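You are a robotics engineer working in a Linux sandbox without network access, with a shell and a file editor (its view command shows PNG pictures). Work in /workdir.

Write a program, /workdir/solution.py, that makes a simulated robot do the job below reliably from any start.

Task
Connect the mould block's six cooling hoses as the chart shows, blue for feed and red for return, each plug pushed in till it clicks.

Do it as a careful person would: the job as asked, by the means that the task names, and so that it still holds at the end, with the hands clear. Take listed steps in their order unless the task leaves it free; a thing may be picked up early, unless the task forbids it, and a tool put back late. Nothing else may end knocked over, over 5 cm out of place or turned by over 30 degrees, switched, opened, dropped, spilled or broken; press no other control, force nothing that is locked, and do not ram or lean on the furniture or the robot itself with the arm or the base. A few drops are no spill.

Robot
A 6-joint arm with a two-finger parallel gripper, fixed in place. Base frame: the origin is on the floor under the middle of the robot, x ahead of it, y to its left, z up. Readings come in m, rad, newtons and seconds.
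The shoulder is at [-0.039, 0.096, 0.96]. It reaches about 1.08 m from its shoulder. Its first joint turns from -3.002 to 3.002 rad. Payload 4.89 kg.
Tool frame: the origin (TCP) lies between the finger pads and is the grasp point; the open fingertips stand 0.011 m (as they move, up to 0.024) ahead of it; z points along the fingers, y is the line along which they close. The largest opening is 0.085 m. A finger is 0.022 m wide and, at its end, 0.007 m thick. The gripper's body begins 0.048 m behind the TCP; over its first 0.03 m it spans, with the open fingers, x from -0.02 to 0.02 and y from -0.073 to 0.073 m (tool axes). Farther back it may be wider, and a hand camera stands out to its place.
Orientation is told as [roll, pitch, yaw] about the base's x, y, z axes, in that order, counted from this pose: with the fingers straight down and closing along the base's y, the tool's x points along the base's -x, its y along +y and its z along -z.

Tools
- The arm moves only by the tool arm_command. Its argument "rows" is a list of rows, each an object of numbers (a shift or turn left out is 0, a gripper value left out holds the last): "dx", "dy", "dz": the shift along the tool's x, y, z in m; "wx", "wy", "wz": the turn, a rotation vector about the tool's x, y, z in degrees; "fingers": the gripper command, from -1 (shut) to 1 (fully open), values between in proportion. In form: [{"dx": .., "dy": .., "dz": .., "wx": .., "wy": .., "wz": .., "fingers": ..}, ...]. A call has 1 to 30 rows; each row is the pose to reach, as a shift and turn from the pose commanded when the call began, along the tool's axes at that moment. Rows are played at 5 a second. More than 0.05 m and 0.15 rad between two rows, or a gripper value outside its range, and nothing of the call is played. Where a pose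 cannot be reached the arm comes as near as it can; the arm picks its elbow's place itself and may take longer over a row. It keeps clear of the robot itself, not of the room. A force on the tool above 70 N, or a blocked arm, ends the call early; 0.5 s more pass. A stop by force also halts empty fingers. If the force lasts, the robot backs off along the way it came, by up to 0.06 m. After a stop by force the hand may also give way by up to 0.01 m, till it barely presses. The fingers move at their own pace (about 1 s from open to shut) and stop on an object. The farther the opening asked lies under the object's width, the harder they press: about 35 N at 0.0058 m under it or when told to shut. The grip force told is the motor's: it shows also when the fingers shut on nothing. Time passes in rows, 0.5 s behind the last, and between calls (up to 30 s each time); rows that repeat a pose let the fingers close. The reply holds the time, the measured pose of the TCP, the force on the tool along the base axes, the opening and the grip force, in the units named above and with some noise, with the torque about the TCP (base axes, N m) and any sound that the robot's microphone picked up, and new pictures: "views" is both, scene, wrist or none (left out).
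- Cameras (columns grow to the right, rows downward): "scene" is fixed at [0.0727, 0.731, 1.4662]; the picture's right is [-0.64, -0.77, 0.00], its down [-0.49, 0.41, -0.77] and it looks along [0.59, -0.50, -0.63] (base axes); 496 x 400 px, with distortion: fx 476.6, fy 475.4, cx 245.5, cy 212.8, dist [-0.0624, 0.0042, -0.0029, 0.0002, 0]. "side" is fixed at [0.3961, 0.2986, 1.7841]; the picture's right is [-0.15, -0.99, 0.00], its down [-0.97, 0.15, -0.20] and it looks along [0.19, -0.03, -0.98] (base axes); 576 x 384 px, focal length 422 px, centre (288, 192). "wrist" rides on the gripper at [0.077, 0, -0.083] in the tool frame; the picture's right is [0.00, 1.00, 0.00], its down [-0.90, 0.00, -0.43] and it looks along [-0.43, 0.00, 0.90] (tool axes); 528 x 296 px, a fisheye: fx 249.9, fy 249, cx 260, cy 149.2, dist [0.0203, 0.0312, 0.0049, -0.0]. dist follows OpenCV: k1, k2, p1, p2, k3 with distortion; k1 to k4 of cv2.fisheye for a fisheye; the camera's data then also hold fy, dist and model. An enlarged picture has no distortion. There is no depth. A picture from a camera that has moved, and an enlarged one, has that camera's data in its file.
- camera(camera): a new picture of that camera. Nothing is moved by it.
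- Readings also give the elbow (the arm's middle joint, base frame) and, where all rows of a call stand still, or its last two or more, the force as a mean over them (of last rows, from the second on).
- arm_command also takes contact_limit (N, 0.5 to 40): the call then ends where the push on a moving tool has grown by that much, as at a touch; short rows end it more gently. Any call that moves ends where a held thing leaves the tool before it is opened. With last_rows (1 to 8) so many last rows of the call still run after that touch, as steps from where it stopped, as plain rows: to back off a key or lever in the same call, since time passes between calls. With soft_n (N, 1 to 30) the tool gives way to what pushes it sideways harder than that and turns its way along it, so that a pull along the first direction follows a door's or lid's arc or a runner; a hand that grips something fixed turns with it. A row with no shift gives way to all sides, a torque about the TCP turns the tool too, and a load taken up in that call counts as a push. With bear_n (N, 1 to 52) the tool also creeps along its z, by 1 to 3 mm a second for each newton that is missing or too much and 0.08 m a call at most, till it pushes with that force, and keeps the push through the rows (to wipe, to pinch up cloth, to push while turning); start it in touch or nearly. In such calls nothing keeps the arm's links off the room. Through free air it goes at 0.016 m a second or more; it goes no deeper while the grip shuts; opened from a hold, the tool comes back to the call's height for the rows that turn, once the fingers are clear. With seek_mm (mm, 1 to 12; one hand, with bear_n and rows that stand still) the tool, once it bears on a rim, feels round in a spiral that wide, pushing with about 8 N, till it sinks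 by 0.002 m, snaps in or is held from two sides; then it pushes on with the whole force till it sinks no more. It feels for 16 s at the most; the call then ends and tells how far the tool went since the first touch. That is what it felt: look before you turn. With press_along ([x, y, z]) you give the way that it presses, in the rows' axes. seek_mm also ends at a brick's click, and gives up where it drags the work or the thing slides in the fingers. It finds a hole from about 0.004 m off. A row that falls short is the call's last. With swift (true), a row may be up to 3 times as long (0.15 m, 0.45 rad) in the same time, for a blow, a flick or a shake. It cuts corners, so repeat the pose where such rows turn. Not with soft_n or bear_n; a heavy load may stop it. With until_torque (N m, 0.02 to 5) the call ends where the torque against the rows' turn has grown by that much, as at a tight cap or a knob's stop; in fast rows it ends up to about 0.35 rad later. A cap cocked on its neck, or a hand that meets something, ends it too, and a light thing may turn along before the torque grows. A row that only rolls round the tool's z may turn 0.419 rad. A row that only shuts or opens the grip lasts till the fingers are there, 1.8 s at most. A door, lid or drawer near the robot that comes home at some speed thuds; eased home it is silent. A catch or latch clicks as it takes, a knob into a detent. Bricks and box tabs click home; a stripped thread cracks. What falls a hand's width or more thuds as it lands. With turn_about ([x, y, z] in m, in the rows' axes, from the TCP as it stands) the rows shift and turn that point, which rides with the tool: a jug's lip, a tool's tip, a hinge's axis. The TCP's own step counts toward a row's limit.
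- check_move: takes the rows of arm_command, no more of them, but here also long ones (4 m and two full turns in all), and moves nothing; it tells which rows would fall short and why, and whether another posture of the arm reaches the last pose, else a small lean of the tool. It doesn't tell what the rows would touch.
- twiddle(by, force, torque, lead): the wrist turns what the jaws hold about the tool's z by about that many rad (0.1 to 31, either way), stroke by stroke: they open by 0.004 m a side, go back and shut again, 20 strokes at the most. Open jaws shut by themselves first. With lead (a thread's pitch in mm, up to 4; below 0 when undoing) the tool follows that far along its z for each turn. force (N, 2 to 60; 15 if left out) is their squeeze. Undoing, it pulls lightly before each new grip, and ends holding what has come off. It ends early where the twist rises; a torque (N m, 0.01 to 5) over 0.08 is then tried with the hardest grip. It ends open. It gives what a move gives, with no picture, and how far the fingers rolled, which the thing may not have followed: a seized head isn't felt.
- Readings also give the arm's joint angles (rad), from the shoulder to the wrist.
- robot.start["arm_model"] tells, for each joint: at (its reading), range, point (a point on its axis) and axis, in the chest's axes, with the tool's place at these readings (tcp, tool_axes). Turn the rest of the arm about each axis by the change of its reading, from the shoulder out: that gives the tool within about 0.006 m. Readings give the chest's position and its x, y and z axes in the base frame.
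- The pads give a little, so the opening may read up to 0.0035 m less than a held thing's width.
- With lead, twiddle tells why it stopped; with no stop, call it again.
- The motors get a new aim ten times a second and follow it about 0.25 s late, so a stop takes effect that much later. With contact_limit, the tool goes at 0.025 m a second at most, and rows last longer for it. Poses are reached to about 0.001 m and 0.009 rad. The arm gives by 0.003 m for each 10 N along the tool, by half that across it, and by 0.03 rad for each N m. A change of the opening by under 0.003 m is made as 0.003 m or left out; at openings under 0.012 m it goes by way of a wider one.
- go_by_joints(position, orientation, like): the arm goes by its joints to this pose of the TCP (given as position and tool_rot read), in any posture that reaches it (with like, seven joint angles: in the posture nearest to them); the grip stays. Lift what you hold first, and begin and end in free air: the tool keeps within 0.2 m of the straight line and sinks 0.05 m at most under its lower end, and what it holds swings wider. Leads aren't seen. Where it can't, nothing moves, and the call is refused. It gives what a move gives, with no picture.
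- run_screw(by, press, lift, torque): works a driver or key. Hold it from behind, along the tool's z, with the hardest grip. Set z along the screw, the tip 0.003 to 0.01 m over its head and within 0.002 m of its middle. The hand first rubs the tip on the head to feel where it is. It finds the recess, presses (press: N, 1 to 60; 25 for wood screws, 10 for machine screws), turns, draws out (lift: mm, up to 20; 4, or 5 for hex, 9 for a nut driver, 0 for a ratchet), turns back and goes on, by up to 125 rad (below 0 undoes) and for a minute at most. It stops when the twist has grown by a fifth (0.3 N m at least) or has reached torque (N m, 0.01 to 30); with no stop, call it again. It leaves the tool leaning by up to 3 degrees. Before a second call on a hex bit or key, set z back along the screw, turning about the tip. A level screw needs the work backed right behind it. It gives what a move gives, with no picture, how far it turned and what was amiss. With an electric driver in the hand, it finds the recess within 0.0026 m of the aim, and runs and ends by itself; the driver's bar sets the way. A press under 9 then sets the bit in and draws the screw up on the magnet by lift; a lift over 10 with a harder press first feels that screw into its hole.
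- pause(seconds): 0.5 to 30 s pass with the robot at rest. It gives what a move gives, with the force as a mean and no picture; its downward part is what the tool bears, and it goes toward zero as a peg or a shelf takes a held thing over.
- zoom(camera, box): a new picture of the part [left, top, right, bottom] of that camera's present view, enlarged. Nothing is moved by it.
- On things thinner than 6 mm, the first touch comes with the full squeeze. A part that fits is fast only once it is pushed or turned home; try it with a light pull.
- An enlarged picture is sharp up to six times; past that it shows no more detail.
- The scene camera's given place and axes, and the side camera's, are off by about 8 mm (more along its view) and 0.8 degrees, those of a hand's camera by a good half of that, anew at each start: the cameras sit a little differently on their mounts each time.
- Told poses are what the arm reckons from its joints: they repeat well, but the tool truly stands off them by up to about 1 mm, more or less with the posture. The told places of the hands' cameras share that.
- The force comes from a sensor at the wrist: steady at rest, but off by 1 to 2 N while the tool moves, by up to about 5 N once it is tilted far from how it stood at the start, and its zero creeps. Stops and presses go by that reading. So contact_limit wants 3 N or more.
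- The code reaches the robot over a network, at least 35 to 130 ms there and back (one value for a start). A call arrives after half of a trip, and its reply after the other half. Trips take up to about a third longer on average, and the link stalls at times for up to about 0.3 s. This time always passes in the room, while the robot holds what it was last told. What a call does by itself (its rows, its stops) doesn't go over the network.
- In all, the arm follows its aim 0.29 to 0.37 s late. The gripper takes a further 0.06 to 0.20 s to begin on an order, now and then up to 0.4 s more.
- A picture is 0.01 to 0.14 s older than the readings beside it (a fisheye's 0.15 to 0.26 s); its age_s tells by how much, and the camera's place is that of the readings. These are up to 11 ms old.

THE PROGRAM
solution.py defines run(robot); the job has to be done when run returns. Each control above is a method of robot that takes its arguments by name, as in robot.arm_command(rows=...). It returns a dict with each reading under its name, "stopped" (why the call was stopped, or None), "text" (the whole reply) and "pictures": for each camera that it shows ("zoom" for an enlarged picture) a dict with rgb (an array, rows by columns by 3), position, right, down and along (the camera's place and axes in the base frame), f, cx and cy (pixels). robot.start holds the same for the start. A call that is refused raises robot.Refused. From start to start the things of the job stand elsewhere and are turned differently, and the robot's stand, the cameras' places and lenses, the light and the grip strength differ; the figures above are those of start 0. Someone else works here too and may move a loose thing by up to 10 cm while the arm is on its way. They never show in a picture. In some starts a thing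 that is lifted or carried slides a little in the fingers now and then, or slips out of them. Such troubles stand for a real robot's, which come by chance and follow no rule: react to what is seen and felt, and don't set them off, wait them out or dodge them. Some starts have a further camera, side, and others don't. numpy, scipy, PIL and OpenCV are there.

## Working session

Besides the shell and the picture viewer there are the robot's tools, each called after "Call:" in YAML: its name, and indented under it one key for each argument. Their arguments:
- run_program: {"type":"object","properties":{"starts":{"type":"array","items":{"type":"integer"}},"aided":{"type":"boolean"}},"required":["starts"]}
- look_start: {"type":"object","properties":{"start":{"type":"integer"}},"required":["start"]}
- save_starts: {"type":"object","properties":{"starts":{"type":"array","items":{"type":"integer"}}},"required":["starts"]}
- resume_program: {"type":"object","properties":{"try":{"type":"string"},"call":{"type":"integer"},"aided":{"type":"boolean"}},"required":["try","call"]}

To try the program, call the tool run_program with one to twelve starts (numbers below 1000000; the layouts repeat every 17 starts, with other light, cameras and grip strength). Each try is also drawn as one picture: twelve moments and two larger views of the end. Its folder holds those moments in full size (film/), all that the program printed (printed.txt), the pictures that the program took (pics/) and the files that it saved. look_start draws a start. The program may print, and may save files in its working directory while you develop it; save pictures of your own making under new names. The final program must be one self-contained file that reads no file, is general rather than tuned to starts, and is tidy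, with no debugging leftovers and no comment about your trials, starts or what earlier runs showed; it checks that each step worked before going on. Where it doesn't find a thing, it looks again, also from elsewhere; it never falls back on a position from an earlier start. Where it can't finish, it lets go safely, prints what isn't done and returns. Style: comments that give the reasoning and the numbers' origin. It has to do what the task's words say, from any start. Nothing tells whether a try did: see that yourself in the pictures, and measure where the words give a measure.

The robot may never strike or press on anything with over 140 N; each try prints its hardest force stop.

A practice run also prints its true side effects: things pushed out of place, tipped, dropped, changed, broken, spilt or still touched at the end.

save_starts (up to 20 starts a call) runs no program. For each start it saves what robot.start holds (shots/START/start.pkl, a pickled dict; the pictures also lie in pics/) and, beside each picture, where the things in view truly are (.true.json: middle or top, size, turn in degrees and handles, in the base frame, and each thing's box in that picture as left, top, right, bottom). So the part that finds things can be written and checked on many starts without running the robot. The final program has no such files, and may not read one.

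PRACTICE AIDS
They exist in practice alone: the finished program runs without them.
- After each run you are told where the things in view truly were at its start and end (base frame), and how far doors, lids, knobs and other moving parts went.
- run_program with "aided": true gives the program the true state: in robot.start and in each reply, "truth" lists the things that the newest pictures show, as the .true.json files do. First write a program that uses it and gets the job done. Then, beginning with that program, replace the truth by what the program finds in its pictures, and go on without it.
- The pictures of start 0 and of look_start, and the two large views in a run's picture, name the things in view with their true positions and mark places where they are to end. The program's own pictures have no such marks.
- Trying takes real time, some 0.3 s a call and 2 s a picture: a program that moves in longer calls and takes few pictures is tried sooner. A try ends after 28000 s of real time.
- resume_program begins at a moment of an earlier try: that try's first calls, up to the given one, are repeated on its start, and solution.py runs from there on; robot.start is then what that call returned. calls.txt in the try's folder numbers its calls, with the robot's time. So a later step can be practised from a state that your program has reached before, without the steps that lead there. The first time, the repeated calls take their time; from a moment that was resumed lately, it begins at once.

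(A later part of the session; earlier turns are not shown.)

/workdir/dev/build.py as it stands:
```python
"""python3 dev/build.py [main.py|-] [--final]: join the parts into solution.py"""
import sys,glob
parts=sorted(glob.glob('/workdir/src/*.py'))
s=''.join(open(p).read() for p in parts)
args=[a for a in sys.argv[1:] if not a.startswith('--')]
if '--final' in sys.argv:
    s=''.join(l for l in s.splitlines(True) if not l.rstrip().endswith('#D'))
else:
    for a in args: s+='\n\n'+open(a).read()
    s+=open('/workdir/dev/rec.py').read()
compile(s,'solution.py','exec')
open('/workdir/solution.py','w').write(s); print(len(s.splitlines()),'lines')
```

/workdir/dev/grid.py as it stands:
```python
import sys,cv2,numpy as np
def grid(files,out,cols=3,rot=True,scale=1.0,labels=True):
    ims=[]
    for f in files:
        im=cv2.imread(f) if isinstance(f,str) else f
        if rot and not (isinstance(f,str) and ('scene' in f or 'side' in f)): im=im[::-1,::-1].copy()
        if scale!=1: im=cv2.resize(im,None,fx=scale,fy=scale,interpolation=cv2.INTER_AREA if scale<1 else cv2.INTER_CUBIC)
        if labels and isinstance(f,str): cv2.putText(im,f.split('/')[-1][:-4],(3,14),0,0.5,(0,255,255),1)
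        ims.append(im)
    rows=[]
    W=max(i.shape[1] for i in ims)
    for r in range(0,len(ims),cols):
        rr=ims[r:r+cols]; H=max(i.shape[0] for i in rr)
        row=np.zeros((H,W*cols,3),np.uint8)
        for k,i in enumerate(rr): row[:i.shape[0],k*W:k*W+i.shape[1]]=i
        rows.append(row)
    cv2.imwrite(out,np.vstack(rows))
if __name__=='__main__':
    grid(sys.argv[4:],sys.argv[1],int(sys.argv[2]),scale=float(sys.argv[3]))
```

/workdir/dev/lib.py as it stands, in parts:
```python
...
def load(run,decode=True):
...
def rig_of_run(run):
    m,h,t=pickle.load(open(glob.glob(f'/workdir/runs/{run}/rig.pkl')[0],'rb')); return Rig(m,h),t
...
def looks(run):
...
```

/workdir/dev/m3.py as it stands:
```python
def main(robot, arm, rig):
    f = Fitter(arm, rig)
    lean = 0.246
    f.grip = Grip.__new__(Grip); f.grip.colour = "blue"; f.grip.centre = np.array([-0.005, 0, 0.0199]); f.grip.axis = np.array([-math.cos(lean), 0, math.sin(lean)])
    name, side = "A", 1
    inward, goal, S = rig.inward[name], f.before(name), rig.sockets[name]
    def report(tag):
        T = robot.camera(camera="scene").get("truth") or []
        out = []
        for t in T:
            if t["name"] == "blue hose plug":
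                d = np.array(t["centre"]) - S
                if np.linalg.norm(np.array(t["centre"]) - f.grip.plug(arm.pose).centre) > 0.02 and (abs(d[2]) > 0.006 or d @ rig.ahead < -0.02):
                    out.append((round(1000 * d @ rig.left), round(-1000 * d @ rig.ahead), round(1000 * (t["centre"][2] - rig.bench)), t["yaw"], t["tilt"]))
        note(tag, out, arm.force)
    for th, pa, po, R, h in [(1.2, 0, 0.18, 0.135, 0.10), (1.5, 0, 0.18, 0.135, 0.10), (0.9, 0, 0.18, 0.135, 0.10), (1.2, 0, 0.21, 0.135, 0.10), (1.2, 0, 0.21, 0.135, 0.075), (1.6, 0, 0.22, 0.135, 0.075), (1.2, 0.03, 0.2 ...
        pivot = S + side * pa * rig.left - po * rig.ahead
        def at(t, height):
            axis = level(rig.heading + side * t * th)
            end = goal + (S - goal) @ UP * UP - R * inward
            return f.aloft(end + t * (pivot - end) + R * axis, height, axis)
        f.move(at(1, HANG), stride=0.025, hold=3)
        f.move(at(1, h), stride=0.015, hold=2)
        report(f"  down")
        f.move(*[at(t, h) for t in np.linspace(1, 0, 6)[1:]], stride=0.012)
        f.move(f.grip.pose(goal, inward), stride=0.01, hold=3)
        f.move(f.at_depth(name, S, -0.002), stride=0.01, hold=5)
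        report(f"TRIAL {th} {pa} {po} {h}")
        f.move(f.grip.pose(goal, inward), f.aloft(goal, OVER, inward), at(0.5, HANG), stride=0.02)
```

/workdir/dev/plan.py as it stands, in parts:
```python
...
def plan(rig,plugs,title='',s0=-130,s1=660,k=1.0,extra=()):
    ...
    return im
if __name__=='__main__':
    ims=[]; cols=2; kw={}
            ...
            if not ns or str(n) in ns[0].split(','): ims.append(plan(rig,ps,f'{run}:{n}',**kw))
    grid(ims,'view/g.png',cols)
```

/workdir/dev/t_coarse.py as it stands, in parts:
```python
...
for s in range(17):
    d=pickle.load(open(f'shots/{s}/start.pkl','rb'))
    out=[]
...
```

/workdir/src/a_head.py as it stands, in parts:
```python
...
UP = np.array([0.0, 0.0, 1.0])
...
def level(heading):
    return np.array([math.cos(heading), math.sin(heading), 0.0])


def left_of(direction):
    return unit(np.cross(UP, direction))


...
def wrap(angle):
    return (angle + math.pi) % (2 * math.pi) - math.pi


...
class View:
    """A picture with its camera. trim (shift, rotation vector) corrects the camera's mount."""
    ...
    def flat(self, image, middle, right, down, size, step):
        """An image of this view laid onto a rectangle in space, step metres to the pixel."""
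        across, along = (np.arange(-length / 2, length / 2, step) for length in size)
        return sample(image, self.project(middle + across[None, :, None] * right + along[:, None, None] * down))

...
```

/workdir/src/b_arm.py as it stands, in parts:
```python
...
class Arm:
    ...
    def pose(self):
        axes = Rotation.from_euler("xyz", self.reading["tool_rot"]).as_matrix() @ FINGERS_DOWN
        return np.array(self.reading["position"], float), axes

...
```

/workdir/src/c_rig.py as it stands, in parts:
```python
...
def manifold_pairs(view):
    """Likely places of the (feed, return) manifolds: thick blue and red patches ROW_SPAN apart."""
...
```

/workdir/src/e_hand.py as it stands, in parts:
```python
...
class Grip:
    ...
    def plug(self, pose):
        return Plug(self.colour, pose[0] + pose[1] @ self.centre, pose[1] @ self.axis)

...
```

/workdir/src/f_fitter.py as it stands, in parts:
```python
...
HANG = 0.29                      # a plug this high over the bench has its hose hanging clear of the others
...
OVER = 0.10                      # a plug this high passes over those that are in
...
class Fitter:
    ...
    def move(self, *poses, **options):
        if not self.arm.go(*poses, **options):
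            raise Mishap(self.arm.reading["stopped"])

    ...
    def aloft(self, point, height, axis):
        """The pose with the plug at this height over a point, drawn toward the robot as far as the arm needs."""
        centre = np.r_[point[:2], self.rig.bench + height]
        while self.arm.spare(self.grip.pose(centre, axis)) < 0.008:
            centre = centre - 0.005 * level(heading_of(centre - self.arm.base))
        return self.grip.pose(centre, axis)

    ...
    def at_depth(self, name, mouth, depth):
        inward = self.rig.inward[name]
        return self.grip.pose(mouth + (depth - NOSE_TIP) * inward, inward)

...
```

```bash
cd /workdir; cat runs/015_start10/notes.txt
```

```text
[4]   down [(146, 202, 10, 178.0, 73)] [ 0.64  0.44 -0.48]
[8] TRIAL 1.2 0 0.18 0.1 [(128, 84, 8, 134.0, 86)] [-0.25  0.31 -0.65]
[12]   down [(133, 244, 10, -165.0, 73)] [ 0.55  0.28 -0.57]
[16] TRIAL 1.5 0 0.18 0.1 [(132, 89, 8, 136.0, 86)] [-0.36  0.33 -0.45]
[20]   down [(147, 159, 10, 161.0, 73)] [ 0.55  0.26 -0.42]
[24] TRIAL 0.9 0 0.18 0.1 [(129, 86, 8, 134.0, 87)] [ 0.07  0.34 -0.16]
[28]   down [(146, 231, 10, 179.0, 74)] [ 0.68  0.5  -0.65]
[32] TRIAL 1.2 0 0.21 0.1 [(131, 86, 8, 135.0, 89)] [-0.21  0.   -0.08]
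[36]   down [(143, 235, 9, 176.0, 83)] [ 0.44 -0.01 -0.45]
[40] TRIAL 1.2 0 0.21 0.075 [(135, 93, 8, 138.0, 90)] [ 0.17  0.2  -0.32]
[44]   down [(130, 296, 8, -165.0, 88)] [ 0.37  0.39 -0.74]
[48] TRIAL 1.6 0 0.22 0.075 [(135, 93, 8, 138.0, 90)] [-0.3   0.17 -0.17]
[52]   down [(180, 220, 8, 173.0, 89)] [ 0.76  0.54 -0.15]
[56] TRIAL 1.2 0.03 0.2 0.075 [(136, 94, 8, 138.0, 90)] [-0.02  0.39  0.18]
[60]   down [(119, 230, 8, 173.0, 88)] [ 0.8   0.41 -0.38]
[64] TRIAL 1.2 -0.03 0.21 0.075 [(134, 91, 8, 137.0, 90)] [-0.02  0.4  -0.12]
```

```bash
cd /workdir; python3 - <<'E'
s=open('/workdir/dev/m3.py').read()
s=s[:s.index('    for th, pa, po')]+'''    def tilted(pose, pitch, roll):
        p = f.grip.plug(pose)
        R = Rotation.from_rotvec(-pitch * left_of(p.axis)).as_matrix() @ Rotation.from_rotvec(-side * roll * p.axis).as_matrix()
        return p.centre + R @ (pose[0] - p.centre), R @ pose[1]
    for th, pa, po, R, h, pitch, roll in [(1.2, 0, 0.2, 0.135, 0.075, 0, 0), (1.2, 0, 0.2, 0.135, 0.085, 0.5, 0), (1.2, 0, 0.2, 0.135, 0.085, 0, 0.7), (1.2, 0, 0.2, 0.135, 0.085, 0.5, 0.7)]:
        pivot = S + side * pa * rig.left - po * rig.ahead
        def at(t, height, k=1):
            axis = level(rig.heading + side * t * th)
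            end = goal + (S - goal) @ UP * UP - R * inward
            return tilted(f.aloft(end + t * (pivot - end) + R * axis, height, axis), k * pitch, k * roll)
        f.move(at(1, HANG, 0), stride=0.025, hold=3)
        f.move(at(1, h + 0.02), stride=0.015, hold=2)
        report(f"  down")
        f.move(*[at(t, h + 0.02 * t) for t in (0.8, 0.65, 0.5)], stride=0.012, hold=2)
        report(f"  half")
        f.move(*[at(t, h + 0.02 * t) for t in (0.3, 0.15, 0)], stride=0.012, hold=2)
        report(f"  swung")
        f.move(f.grip.pose(goal, inward), stride=0.01, hold=3)
        report(f"  standoff")
        f.move(f.at_depth(name, S, -0.002), stride=0.01, hold=5)
        report(f"TRIAL {th} {pa} {po} {h} {pitch} {roll}")
        f.move(f.grip.pose(goal, inward), f.aloft(goal, OVER, inward), at(0.5, HANG, 0), stride=0.02)
'''
open('/workdir/dev/m3.py','w').write(s)
E
python3 dev/resume.py 013_start10 dev/m3.py
```

```text
1524 lines
```

Call:
resume_program:
  try: "runs/013_start10"
  call: 143
  aided: true

```text
start 10: the program ran to its end; ended at 362 s after 48 calls; force stops 0; side effects: cw blue hose1 b is still touched; picture: runs/016_start10/film.png
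truly, at the start (base frame, m): blue hose middle [0.642, 0.486, 0.745]; blue hose plug middle [0.747, 0.502, 0.748], turned 86.0 degrees; blue hose plug middle [0.743, 0.453, 0.748], turned 86.0 degrees; blue hose middle [0.589, 0.327, 0.745]; blue hose plug middle [0.69, 0.361, 0.748], turned 95.0 degrees; blue hose plug middle [0.695, 0.311, 0.748], turned 95.0 degrees; blue hose middle [0.693, 0.341, 0.752]; blue hose plug middle [0.794, 0.329, 0.748], turned 75.0 degrees; blue hose plug middle [0.781, 0.28, 0.748], turned 76.0 degrees; red hose middle [0.701, 0.146, 0.745]; red hose plug middle [0.799, 0.186, 0.748], turned 99.0 degrees; red hose plug middle [0.807, 0.136, 0.748], turned 99.0 degrees; red hose middle [0.602, 0.056, 0.745]; red hose plug middle [0.702, 0.091, 0.748], turned 96.0 degrees; red hose plug middle [0.707, 0.041, 0.748], turned 96.0 degrees; red hose middle [0.705, -0.124, 0.745]
truly, at the end (base frame, m): blue hose middle [0.753, 0.324, 0.783]; blue hose plug middle [0.847, 0.42, 0.788], turned 92.0 degrees; blue hose plug middle [0.847, 0.228, 0.788], turned 88.0 degrees; blue hose middle [0.672, 0.345, 0.961]; blue hose plug middle [0.68, 0.409, 0.831], turned -173.0 degrees; blue hose plug middle [0.778, 0.395, 1.031], turned 124.0 degrees; blue hose middle [0.754, 0.372, 0.779]; blue hose plug middle [0.847, 0.465, 0.788], turned 92.0 degrees; blue hose plug middle [0.847, 0.274, 0.788], turned 88.0 degrees; red hose middle [0.701, 0.146, 0.745]; red hose plug middle [0.799, 0.186, 0.748], turned 99.0 degrees; red hose plug middle [0.807, 0.136, 0.748], turned 99.0 degrees; red hose middle [0.602, 0.056, 0.745]; red hose plug middle [0.702, 0.091, 0.748], turned 96.0 degrees; red hose plug middle [0.707, 0.041, 0.748], turned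 96.0 degrees; red hose middle [0.705, -0.124, 0.745]
```

```bash
cd /workdir; cat runs/016_start10/notes.txt; python3 - <<'E'
exec(open('/workdir/dev/lib.py').read())
L=load('016_start10')
ims=[]
for n,name,a,o in L:
    if name=='camera':
        im=o['pictures']['scene']['rgb'][:,:,::-1]; ims.append(cv2.resize(im[210:390,110:330],None,fx=1.4,fy=1.4,interpolation=cv2.INTER_CUBIC))
grid(ims,'view/g.png',5,rot=False)
E
```

```text
[4]   down [(146, 222, 10, 177.0, 73)] [ 0.58  0.62 -0.59]
[6]   half [(145, 219, 10, -179.0, 76)] [ 0.24  0.73 -0.48]
[8]   swung [(136, 117, 9, 143.0, 81)] [ 0.27  0.55 -0.52]
[10]   standoff [(135, 118, 8, 141.0, 90)] [ 0.48  0.2  -0.06]
[12] TRIAL 1.2 0 0.2 0.075 0 0 [(132, 87, 8, 135.0, 88)] [0.07 0.08 0.13]
[16]   down [(162, 230, 8, -179.0, 89)] [ 1.15  1.59 -0.45]
[18]   half [(181, 182, 8, 165.0, 90)] [ 0.51  1.5  -0.33]
[20]   swung [(147, 98, 8, 138.0, 90)] [0.82 0.72 0.05]
[22]   standoff [(132, 90, 8, 130.0, 90)] [ 0.01  0.5  -0.06]
[24] TRIAL 1.2 0 0.2 0.085 0.5 0 [(132, 89, 8, 135.0, 88)] [-0.15  0.26 -0.45]
[28]   down [(134, 207, 10, -171.0, 77)] [0.97 0.33 0.56]
[30]   half [(142, 187, 9, 179.0, 83)] [ 0.38 -0.13  0.35]
[32]   swung [(113, 92, 8, 137.0, 88)] [-0.39 -0.34  0.58]
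[34]   standoff [(111, 87, 8, 125.0, 90)] [0.4  0.11 0.05]
[36] TRIAL 1.2 0 0.2 0.085 0 0.7 [(113, 67, 8, 123.0, 88)] [-0.02  0.14 -0.53]
[40]   down [(163, 209, 8, 179.0, 89)] [1.26 1.11 0.92]
[42]   half [(159, 187, 8, 171.0, 90)] [0.8  0.41 0.32]
[44]   swung [(150, 154, 8, 159.0, 90)] [ 0.13 -0.31  0.93]
[46]   standoff [(140, 132, 8, 147.0, 90)] [ 0.2   0.41 -0.24]
[48] TRIAL 1.2 0 0.2 0.085 0.5 0.7 [(133, 87, 8, 136.0, 89)] [-0.1   0.   -0.29]
```

View /workdir/view/g.png

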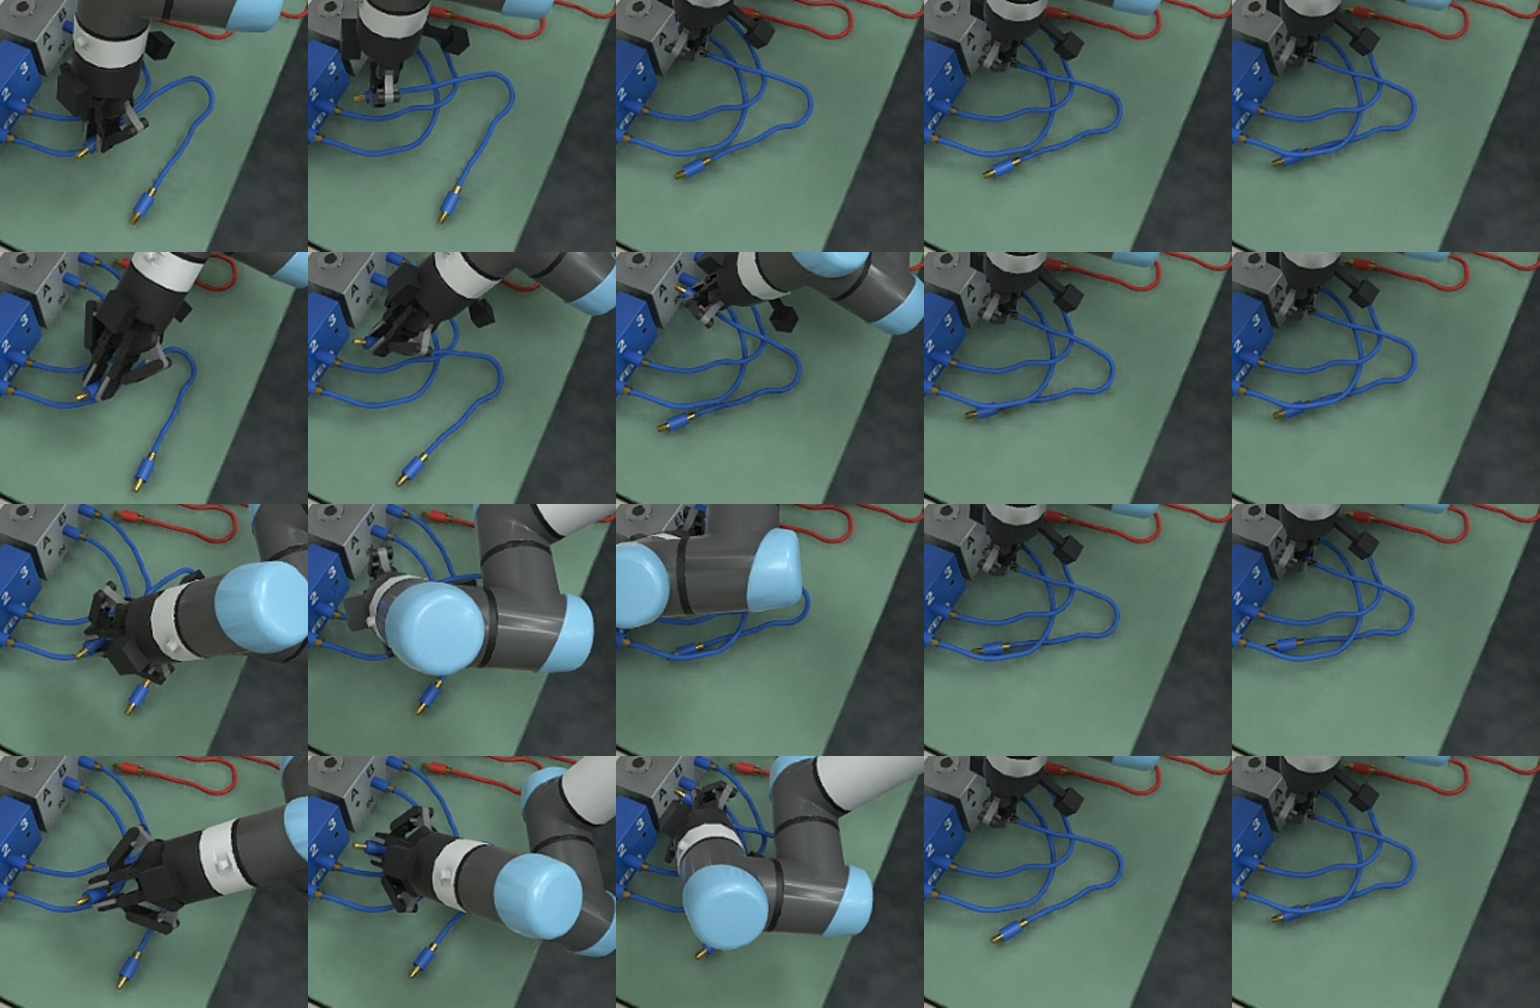

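```bash
cd /workdir; python3 - <<'E'
exec(open('/workdir/dev/lib.py').read())
for run in ('013_start10','013_start0','013_start2','013_start7'):
    rig,_=rig_of_run(run)
    N={int(l[1:].split(']')[0]):l.split('] ')[1].strip() for l in open(f'runs/{run}/notes.txt') if '] shift' in l}
    for n,k,ps in looks(run):
        for p in ps:
            if p.socket and p.mate and not p.mate.socket and p.mate.score>0.3:
                d=p.mate.centre-rig.sockets[p.socket]; h=wrap(p.mate.heading-rig.heading)
                if abs(h)>0.85:
                    z=np.interp(np.linspace(0,1,9),np.linspace(0,1,len(p.hose)),p.hose[:,2]-rig.bench)
                    m=p.hose[len(p.hose)//2]-rig.sockets[p.socket]; sg=np.sign(h)
                    print(run[4:],n,p.socket,'plug',round(sg*1000*d@rig.left),round(-1000*d@rig.ahead),round(abs(h),2),'dip',round(p.mate.dip,2),'bend',round(sg*1000*m@rig.left),round(-1000*m@rig.ahead),'z',np.int32(z*1000),N.get(n,'')[:5], re.sub(r'np.float64|array|[()\[\]]| +(?= )','',N.get(n,''))[6:] if (re:=__import__('re')) else '')
E
```

```text
start10 193 A plug 146 91 0.94 dip 0.17 bend -6 191 z [48 47 47 48 42 33 27 21 14] shift 24 4.7 58 6.4, -0.0296, -0.0302, 0. , 0.5
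start10 210 A plug 151 184 1.56 dip 0.06 bend -30 191 z [49 50 46 44 32 21 15 10 11]  
start10 341 4 plug 194 136 1.31 dip 0.05 bend 17 181 z [48 43 37 32 24 17 11  9  9]  
start10 415 5 plug 103 130 1.07 dip 0.01 bend -58 177 z [48 44 39 37 27 22 22 24 30]  
start10 421 5 plug 103 130 1.07 dip 0.0 bend -57 178 z [48 44 40 36 28 21 23 24 29]  
start10 433 5 plug 102 130 1.06 dip 0.01 bend -58 178 z [48 45 38 37 27 20 22 24 29]  
start0 257 A plug 80 127 1.08 dip 0.11 bend -86 160 z [47 43 43 43 37 28 22 17 13] shift 20 4.5 91 2.0, -0.06, 0.03, 0. , 0.0
start0 274 A plug 62 263 2.09 dip 0.02 bend -87 164 z [48 45 43 36 23 11  6  5  9] shift 5 14.4 62 2.6,  0.0004, -0.0295, 0. , -0.5
start0 291 A plug 91 224 1.77 dip 0.01 bend -78 167 z [48 44 43 37 25 13 10  9  9]  
start0 354 6 plug 125 109 0.93 dip 0.27 bend -27 185 z [47 43 35 31 29 20 20 17 17]  
start0 434 E plug 134 102 0.9 dip -0.0 bend -15 186 z [48 45 36 29 15  4  4  6  7] shift 15 7.2 122 1.8, -0.06, 0. , 0. , 0.0
start0 451 E plug 135 93 0.87 dip 0.01 bend -10 185 z [48 46 37 30 16  3  4  4  8] shift 19 13.6 95 2.0, -0.03, -0.06, 0. , 0.0
start0 500 E plug 164 172 1.32 dip 0.01 bend -11 185 z [48 44 37 30 17  6  3  4  8]  
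start2 170 2 plug 129 92 0.95 dip 0.26 bend -12 192 z [48 49 51 60 62 51 40 27 17] shift 16 4.3 140 2.5, -0.06, -0.06, 0. , 0.0
start2 334 2 plug 170 132 0.94 dip 0.06 bend 6 187 z [48 49 57 53 36 24 14 10 10]  
start2 457 A plug 151 140 1.28 dip -0.0 bend -25 183 z [47 47 43 39 14  4  4  4  8]  
start7 217 2 plug 127 135 0.98 dip -0.01 bend -32 190 z [48 43 36 30 19  7  3  4  8] shift 13 3.9 127 4.5, -0.0595, 0.03 , 0. , -0.5
start7 234 2 plug 131 126 0.93 dip -0.03 bend -27 190 z [48 43 36 29 16  9  5  6  7] shift 18 11.6 101 1.3, -0.03, -0.03, 0. , 0.0
start7 251 2 plug 128 120 0.9 dip -0.02 bend -26 190 z [48 44 37 31 20  9  6  7  8] shift 21 14.3 67 1.8, -0. , -0.06, 0. , 0.0
start7 285 2 plug 143 131 0.92 dip -0.03 bend -18 191 z [48 44 36 32 20  8  5  6  8]  
start7 335 1 plug 232 64 1.04 dip -0.06 bend 88 157 z [47 41 36 29 23 27 11  5  7]  
start7 335 B plug 28 47 1.29 dip -0.09 bend -100 143 z [47 40 34 11  3 11 32 27  7]  
start7 341 1 plug 231 64 1.01 dip -0.02 bend 88 156 z [47 43 35 32 22 23  4  2  7]  
start7 341 B plug 28 47 1.23 dip 0.03 bend -98 157 z [47 41 35 24 22 27 34 34  9]  
start7 385 1 plug 231 64 1.04 dip -0.06 bend 88 156 z [47 41 36 28 23 25 11  5  8]  
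start7 385 B plug 28 48 1.28 dip -0.06 bend -96 143 z [46 41 31 10  4 15 34 34  7]  
start7 391 1 plug 231 64 1.02 dip -0.03 bend 87 156 z [47 42 36 29 33 23  6  7  8]  
start7 391 B plug 28 48 1.23 dip 0.02 bend -95 157 z [47 41 32 28 24 25 34 36 10]  
start7 417 1 plug 231 64 1.03 dip -0.06 bend 87 155 z [47 42 35 31 23 29 12  4  7]  
start7 417 B plug 28 47 1.29 dip -0.07 bend -91 142 z [47 46 32 15  5 21 40 34  7]  
start7 627 3 plug 152 78 0.92 dip 0.21 bend 4 183 z [48 44 43 38 40 38 29 21 17] shift 20 3.9 109 4.1, -0.0295, 0.0001, 0. , -0.5
start7 650 B plug 45 78 0.86 dip 0.28 bend -101 147 z [47 41 25 16  3  8 21 28 18]  
start7 733 B plug 45 78 0.86 dip 0.28 bend -99 159 z [47 38 20  8  4 28 33 22 18]  
start7 789 5 plug 137 115 0.95 dip 0.26 bend -16 190 z [49 44 43 42 40 36 29 23 17] shift 16 5.1 118 2.0, -0.03, 0.06, 0. , 0.0
start7 806 B plug 45 78 0.86 dip 0.28 bend -102 151 z [47 42 33 22  3 25 38 27 19] shift 16 16.9 119 2.0, -0.03, 0.06, 0. , 0.0
start7 806 5 plug 128 126 1.06 dip 0.24 bend -26 189 z [49 45 41 40 39 35 30 26 17] shift 16 16.9 119 2.0, -0.03, 0.06, 0. , 0.0
start7 823 B plug 45 78 0.86 dip 0.28 bend -106 155 z [47 42 33 24  5 24 34 26 18] shift 17 17.0 105 2.7, 0. , 0.09, 0. , 0.0
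start7 823 5 plug 119 131 1.03 dip 0.25 bend -36 187 z [49 45 42 42 40 34 32 24 18] shift 17 17.0 105 2.7, 0. , 0.09, 0. , 0.0
start7 840 5 plug 128 125 0.99 dip 0.2 bend -23 191 z [48 44 42 43 42 39 32 26 16] shift 21 15.9 70 3.3, 0.0304, 0.0297, 0. , 0.5
start7 874 5 plug 166 94 0.92 dip 0.17 bend 17 189 z [48 43 40 38 34 32 26 19 14] shift 26 14.3 57 3.7, 0.0304, 0.0298, 0. , 0.5
start7 891 5 plug 195 89 0.96 dip 0.12 bend 36 179 z [49 45 42 38 35 30 23 18 13]  
```

```bash
cd /workdir; python3 - <<'E'
s=open('/workdir/dev/m3.py').read()
s=s[:s.index('    for th, pa, po')]+'''    for k, (a, o, pitch, turn) in enumerate([(0.0, 0.03, 0.4, 0), (-0.03, 0.03, 0.4, 0), (0.03, 0.03, 0.4, 0), (0.06, 0.03, 0.4, 0), (0.09, 0.04, 0.4, 0), (0.0, 0.0, 0.0, 0), (0.09, 0.06, 0.4, 0.5)]):
        spot = S + side * a * rig.left - o * rig.ahead
        axis = level(rig.heading + side * turn)
        f.move(tilted(f.aloft(spot, 0.32, axis), pitch, 0), stride=0.025, hold=8)
        if k in (0, 5): report("  hang")
        f.move(tilted(f.aloft(spot, 0.21, axis), pitch, 0), stride=0.015, hold=2)
        report("  down")
        f.move(tilted(f.aloft(spot, 0.14, axis), pitch / 2, 0), f.aloft(goal, OVER, inward), stride=0.015)
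        f.move(f.grip.pose(goal, inward), stride=0.01, hold=3)
        f.move(f.at_depth(name, S, -0.002), stride=0.01, hold=5)
        report(f"TRIAL {a} {o} {pitch} {turn}")
        f.move(f.grip.pose(goal, inward), f.aloft(goal, OVER, inward), f.aloft(goal, 0.3, inward), stride=0.02)
'''
open('/workdir/dev/m3.py','w').write(s)
E
python3 dev/resume.py 013_start10 dev/m3.py
```

```text
1518 lines
```

Call:
resume_program:
  try: "runs/013_start10"
  call: 143
  aided: true

```text
start 10: the program ran to its end; ended at 393 s after 58 calls; force stops 0; side effects: cw blue hose1 b is still touched; picture: runs/017_start10/film.png
truly, at the start (base frame, m): blue hose middle [0.642, 0.486, 0.745]; blue hose plug middle [0.747, 0.502, 0.748], turned 86.0 degrees; blue hose plug middle [0.743, 0.453, 0.748], turned 86.0 degrees; blue hose middle [0.589, 0.327, 0.745]; blue hose plug middle [0.69, 0.361, 0.748], turned 95.0 degrees; blue hose plug middle [0.695, 0.311, 0.748], turned 95.0 degrees; blue hose middle [0.693, 0.341, 0.752]; blue hose plug middle [0.794, 0.329, 0.748], turned 75.0 degrees; blue hose plug middle [0.781, 0.28, 0.748], turned 76.0 degrees; red hose middle [0.701, 0.146, 0.745]; red hose plug middle [0.799, 0.186, 0.748], turned 99.0 degrees; red hose plug middle [0.807, 0.136, 0.748], turned 99.0 degrees; red hose middle [0.602, 0.056, 0.745]; red hose plug middle [0.702, 0.091, 0.748], turned 96.0 degrees; red hose plug middle [0.707, 0.041, 0.748], turned 96.0 degrees; red hose middle [0.705, -0.124, 0.745]
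truly, at the end (base frame, m): blue hose middle [0.753, 0.324, 0.783]; blue hose plug middle [0.847, 0.42, 0.788], turned 92.0 degrees; blue hose plug middle [0.847, 0.229, 0.788], turned 88.0 degrees; blue hose middle [0.697, 0.336, 0.972]; blue hose plug middle [0.75, 0.372, 0.846], turned 145.0 degrees; blue hose plug middle [0.809, 0.319, 1.041], turned 90.0 degrees; blue hose middle [0.754, 0.372, 0.779]; blue hose plug middle [0.847, 0.465, 0.788], turned 92.0 degrees; blue hose plug middle [0.847, 0.274, 0.788], turned 88.0 degrees; red hose middle [0.701, 0.146, 0.745]; red hose plug middle [0.799, 0.186, 0.748], turned 99.0 degrees; red hose plug middle [0.807, 0.136, 0.748], turned 99.0 degrees; red hose middle [0.602, 0.056, 0.745]; red hose plug middle [0.702, 0.091, 0.748], turned 96.0 degrees; red hose plug middle [0.707, 0.041, 0.748], turned 96.0 degrees; red hose middle [0.705, -0.124, 0.745]
```

```bash
cd /workdir; cat runs/017_start10/notes.txt; python3 - <<'E'
exec(open('/workdir/dev/lib.py').read())
L=load('017_start10')
ims=[]
for n,name,a,o in L:
    if name=='camera' and o['position'][2]<0.85 if 'position' in o else name=='camera':
        im=o['pictures']['scene']['rgb'][:,:,::-1]; ims.append(cv2.resize(im[200:340,120:280],None,fx=2.2,fy=2.2,interpolation=cv2.INTER_CUBIC))
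grid(ims,'view/g.png',4,rot=False)
E
```

```text
[3]   hang [(55, 94, 68, 178.0, 27)] [ 1.02  0.66 -0.15]
[5]   down [(76, 69, 19, 147.0, 48)] [0.47 0.45 0.11]
[9] TRIAL 0.0 0.03 0.4 0 [(63, 49, 14, 96.0, 63)] [ 0.31  0.19 -0.49]
[13]   down [(46, 69, 19, 146.0, 48)] [1.06 0.43 0.29]
[17] TRIAL -0.03 0.03 0.4 0 [(28, 40, 10, 85.0, 73)] [ 0.03 -0.07 -0.44]
[21]   down [(108, 70, 18, 147.0, 49)] [ 0.81  0.86 -0.16]
[25] TRIAL 0.03 0.03 0.4 0 [(97, 59, 9, 114.0, 78)] [ 0.14  0.22 -0.31]
[29]   down [(136, 69, 18, 146.0, 49)] [ 0.78  0.17 -0.26]
[33] TRIAL 0.06 0.03 0.4 0 [(99, 59, 9, 115.0, 78)] [ 0.17  0.14 -0.45]
[37]   down [(167, 79, 18, 146.0, 49)] [ 1.05  0.3  -0.14]
[41] TRIAL 0.09 0.04 0.4 0 [(117, 70, 8, 125.0, 86)] [ 0.2  -0.12 -0.4 ]
[44]   hang [(39, 82, 110, 155.0, 22)] [ 0.04  0.34 -0.44]
[46]   down [(53, 79, 24, 146.0, 27)] [ 0.66 -0.3  -0.18]
[50] TRIAL 0.0 0.0 0.0 0 [(40, 40, 11, 89.0, 71)] [ 0.2   0.19 -0.23]
[54]   down [(141, 131, 18, 176.0, 49)] [ 1.12  1.07 -0.01]
[58] TRIAL 0.09 0.06 0.4 0.5 [(133, 90, 8, 137.0, 87)] [-0.12  0.33 -0.33]
```

View /workdir/view/g.png

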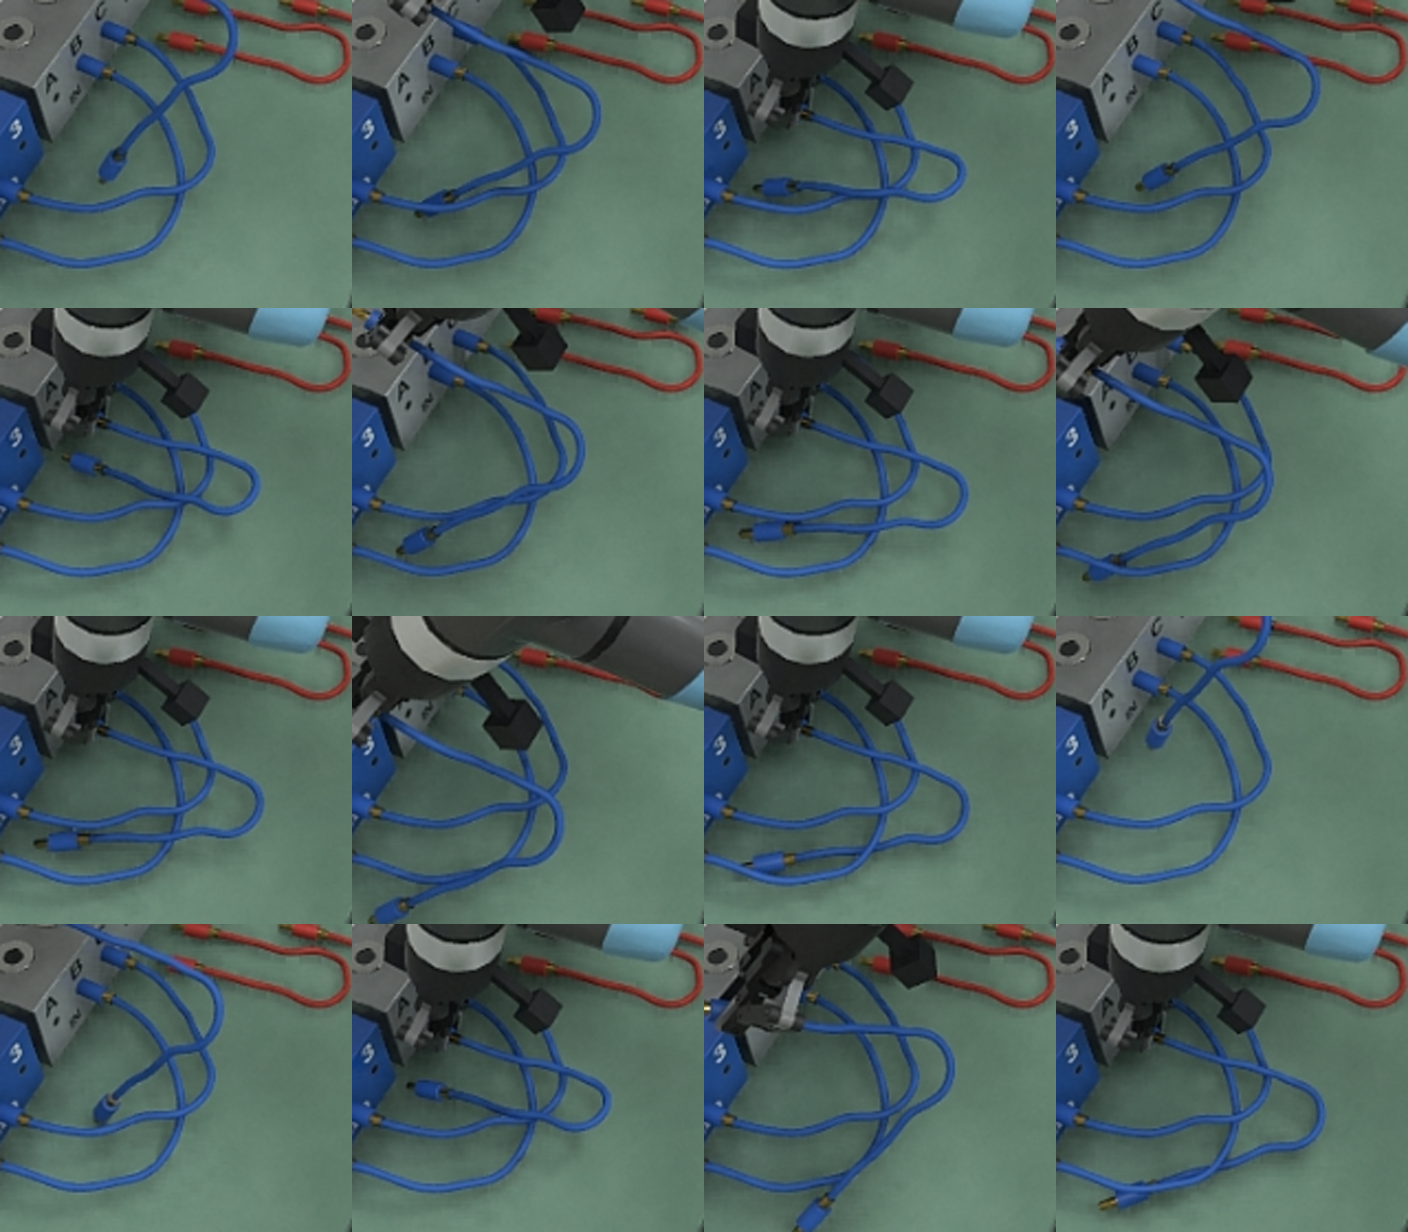

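```bash
cd /workdir; sed -i "s/grid(ims,'view\/g.png',cols)/grid(ims,'view\/g.png',cols,rot=False)/" dev/plan.py; ls shots/0 shots/0/pics; cat > dev/t_lay.py <<'E'
exec(open('/workdir/dev/plan.py').read().split("if __name__")[0])
import json
ims=[]
for s in range(17):
    T=None
    for f in glob.glob(f'shots/{s}/pics/*.true.json'):
        t=json.load(open(f)); t=t if isinstance(t,list) else t.get('things',t)
        if T is None or len(t)>len(T): T=t
    if s==0: print([x['name'] for x in T])
    im=cv2.imread(glob.glob(f'shots/{s}/pics/*scene.png')[0])
    v=View(pickle.load(open(f'shots/{s}/start.pkl','rb'))['pictures']['scene'])
    a,b=manifold_pairs(v)[0]; ahead=left_of(b-a); mid=(a+b)/2; mid[2]=0.745
    ims.append(v.flat(v.rgb[:,:,::-1].copy(),mid-0.17*ahead,-left_of(ahead),-ahead,(0.84,0.42),0.0017))
    cv2.putText(ims[-1],str(s),(4,20),0,0.7,(0,255,255),2)
grid(ims,'view/g.png',3,rot=False)
E
python3 dev/t_lay.py
```

```text
shots/0:
pics
start.pkl

shots/0/pics:
000_scene.json
000_scene.png
000_scene.true.json
000_side.json
000_side.png
000_side.true.json
000_wrist.json
000_wrist.png
000_wrist.true.json
['blue hose', 'blue hose plug', 'blue hose plug', 'blue hose', 'blue hose plug', 'blue hose plug', 'blue hose', 'blue hose plug', 'blue hose plug', 'red hose', 'red hose plug', 'red hose plug', 'red hose', 'red hose plug', 'red hose plug', 'red hose']
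```

View /workdir/view/g.png

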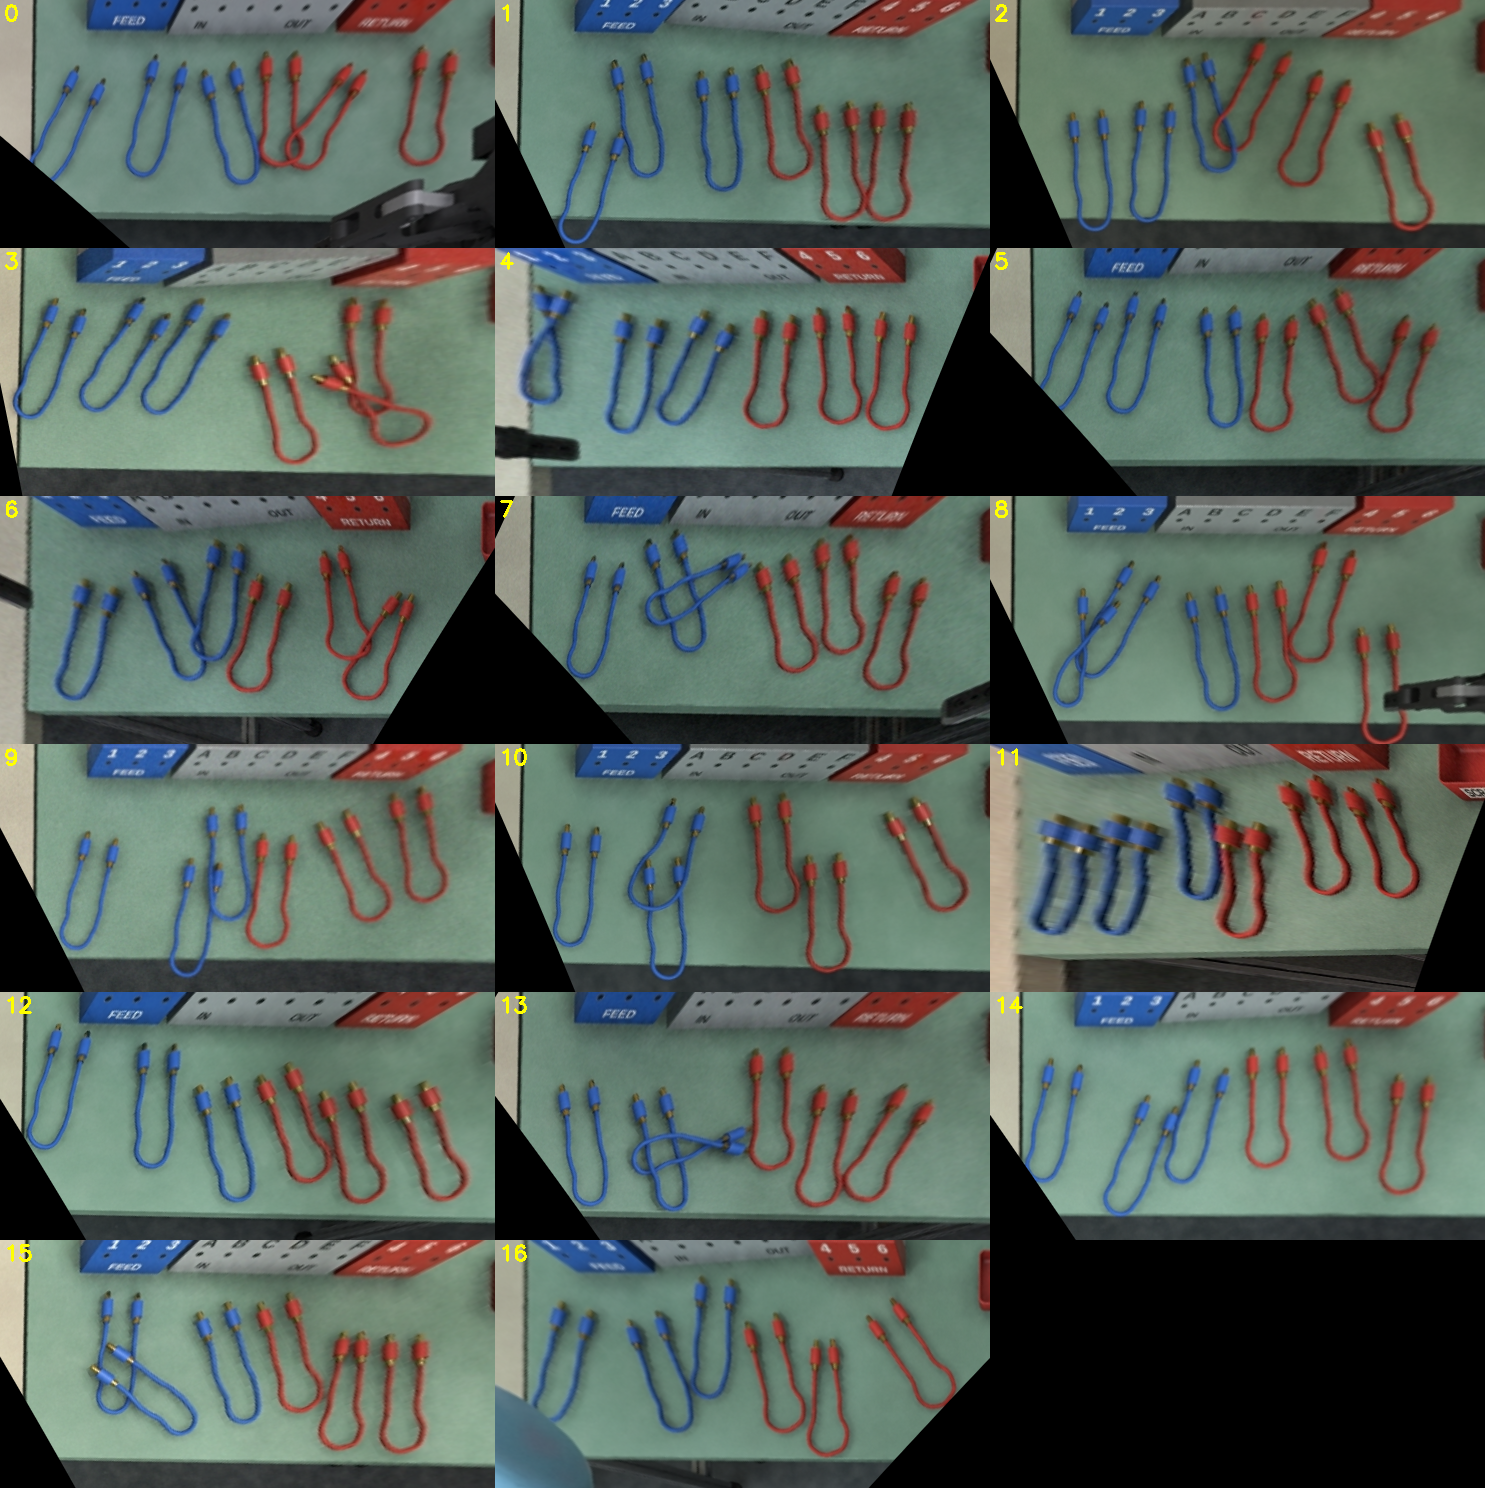

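```bash
cd /workdir; python3 dev/plan.py 013_start0:526,555,597,627 013_start7:318,369,498 013_start2:23,361,375,578,640 c3 k0.65; grep -E "^\[(55[5-9]|56[0-5]|62[7-9]|63[0-7])\]" runs/013_start0/notes.txt | cut -c1-230;  grep -E "^\[(31[8-9]|32[0-8]|49[8-9]|50[0-8])\]" runs/013_start7/notes.txt | cut -c1-230
```

```text
[555] LOOK bAB bC? rD6 rE4 roo ro? ro?
[555]   option 5 [0.7263 0.2345 0.7488] cost 46.5 room -19.8 landing 0.105 1.0 under 0.5
[555]   option F [0.6438 0.1937 0.7845] cost 44.1 room -3.0 landing -0.11 -4.7 under 0.5
[555] FIRST F [0.6438 0.1937 0.7845] -0.11
[555] shift 6 5.7 189 [(np.float64(2.3), array([-0.06,  0.03,  0.  ]), 0.0)]
[560] descent False -0.7 [ 0.4 -0.6 -0.9]
[563]     t=1048.0 F=[3.7, 0.2, -0.9] w=0.0064 stopped in row 5: the force on the tool changed by as much as was asked; the commanded pose now lies on the row's line, as far along as the tool got
[563] MISHAP stopped in row 5: the force on the tool changed by as much as was asked; the commanded pose now lies on the row's line, as far along as the tool got
[627] LOOK bAo bB? bC? rD6 rE4 roo ro?
[627]   option 5 [0.7264 0.2346 0.7489] cost 57.1 room -20.5 landing 0.11 1.0 under 0.5
[627]   option F [0.6981 0.2435 0.749 ] cost 52.8 room -12.3 landing -0.105 -4.4 under 0.5
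[627] FIRST F [0.6981 0.2435 0.749 ] -0.105
[627] shift 16 1.6 140 [(np.float64(15.0), array([-0.09,  0.  ,  0.  ]), 0.0)]
[632] descent False -2.3 [0.3 0.  2.7]
[635]     t=1158.7 F=[4.1, -0.6, -0.7] w=0.0064 stopped in row 9: the force on the tool changed by as much as was asked; the commanded pose now lies on the row's line, as far along as the tool got
[635] MISHAP stopped in row 9: the force on the tool changed by as much as was asked; the commanded pose now lies on the row's line, as far along as the tool got
[318] LOOK b1B b2C bo? bo? ro? ro? ro?
[318]   option A [0.7433 0.3836 0.7495] cost 28.5 room -5.0 landing 0.05 -0.3 under 0.5
[318]   option A [0.7602 0.3942 0.7489] cost 32.1 room -11.3 landing 0.05 -0.3 under 0.0
[318] FIRST A [0.7433 0.3836 0.7495] 0.05
[318] shift 32 5.0 123 [(np.float64(2.8), array([-0.09, -0.03,  0.  ]), 0.0)]
[323] descent False -0.3 [ 0.2 -0.2  0.2]
[326]     t=577.2 F=[3.0, 1.8, -1.3] w=0.0059 stopped in row 5: the force on the tool changed by as much as was asked; the commanded pose now lies on the row's line, as far along as the tool got
[326] MISHAP stopped in row 5: the force on the tool changed by as much as was asked; the commanded pose now lies on the row's line, as far along as the tool got
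[498] LOOK b1B b2C boo roo ro?
[498]   option A [0.7493 0.3871 0.7488] cost 51.8 room -7.0 landing 0.055 -0.1 under 0.0
[498]   option 3 [0.7665 0.3967 0.75  ] cost 43.9 room -12.3 landing -0.055 -0.0 under 0.0
[498] FIRST 3 [0.7665 0.3967 0.75  ] -0.055
[498] shift 13 4.1 134 [(np.float64(8.3), array([-0.0606,  0.0601,  0.    ]), 0.5)]
[503]     t=842.5 F=[-0.2, 0.0, 1.6] w=0.0191 stopped in row 15: the force on the tool changed by as much as was asked; the commanded pose now lies on the row's line, as far along as the tool got
[503] descent True -1.5 [-0.2  0.   1.6]
[506]     t=849.7 F=[3.5, 0.1, 0.5] w=0.0064 stopped in row 17: the force on the tool changed by as much as was asked; the commanded pose now lies on the row's line, as far along as the tool got
[506] MISHAP stopped in row 17: the force on the tool changed by as much as was asked; the commanded pose now lies on the row's line, as far along as the tool got
```

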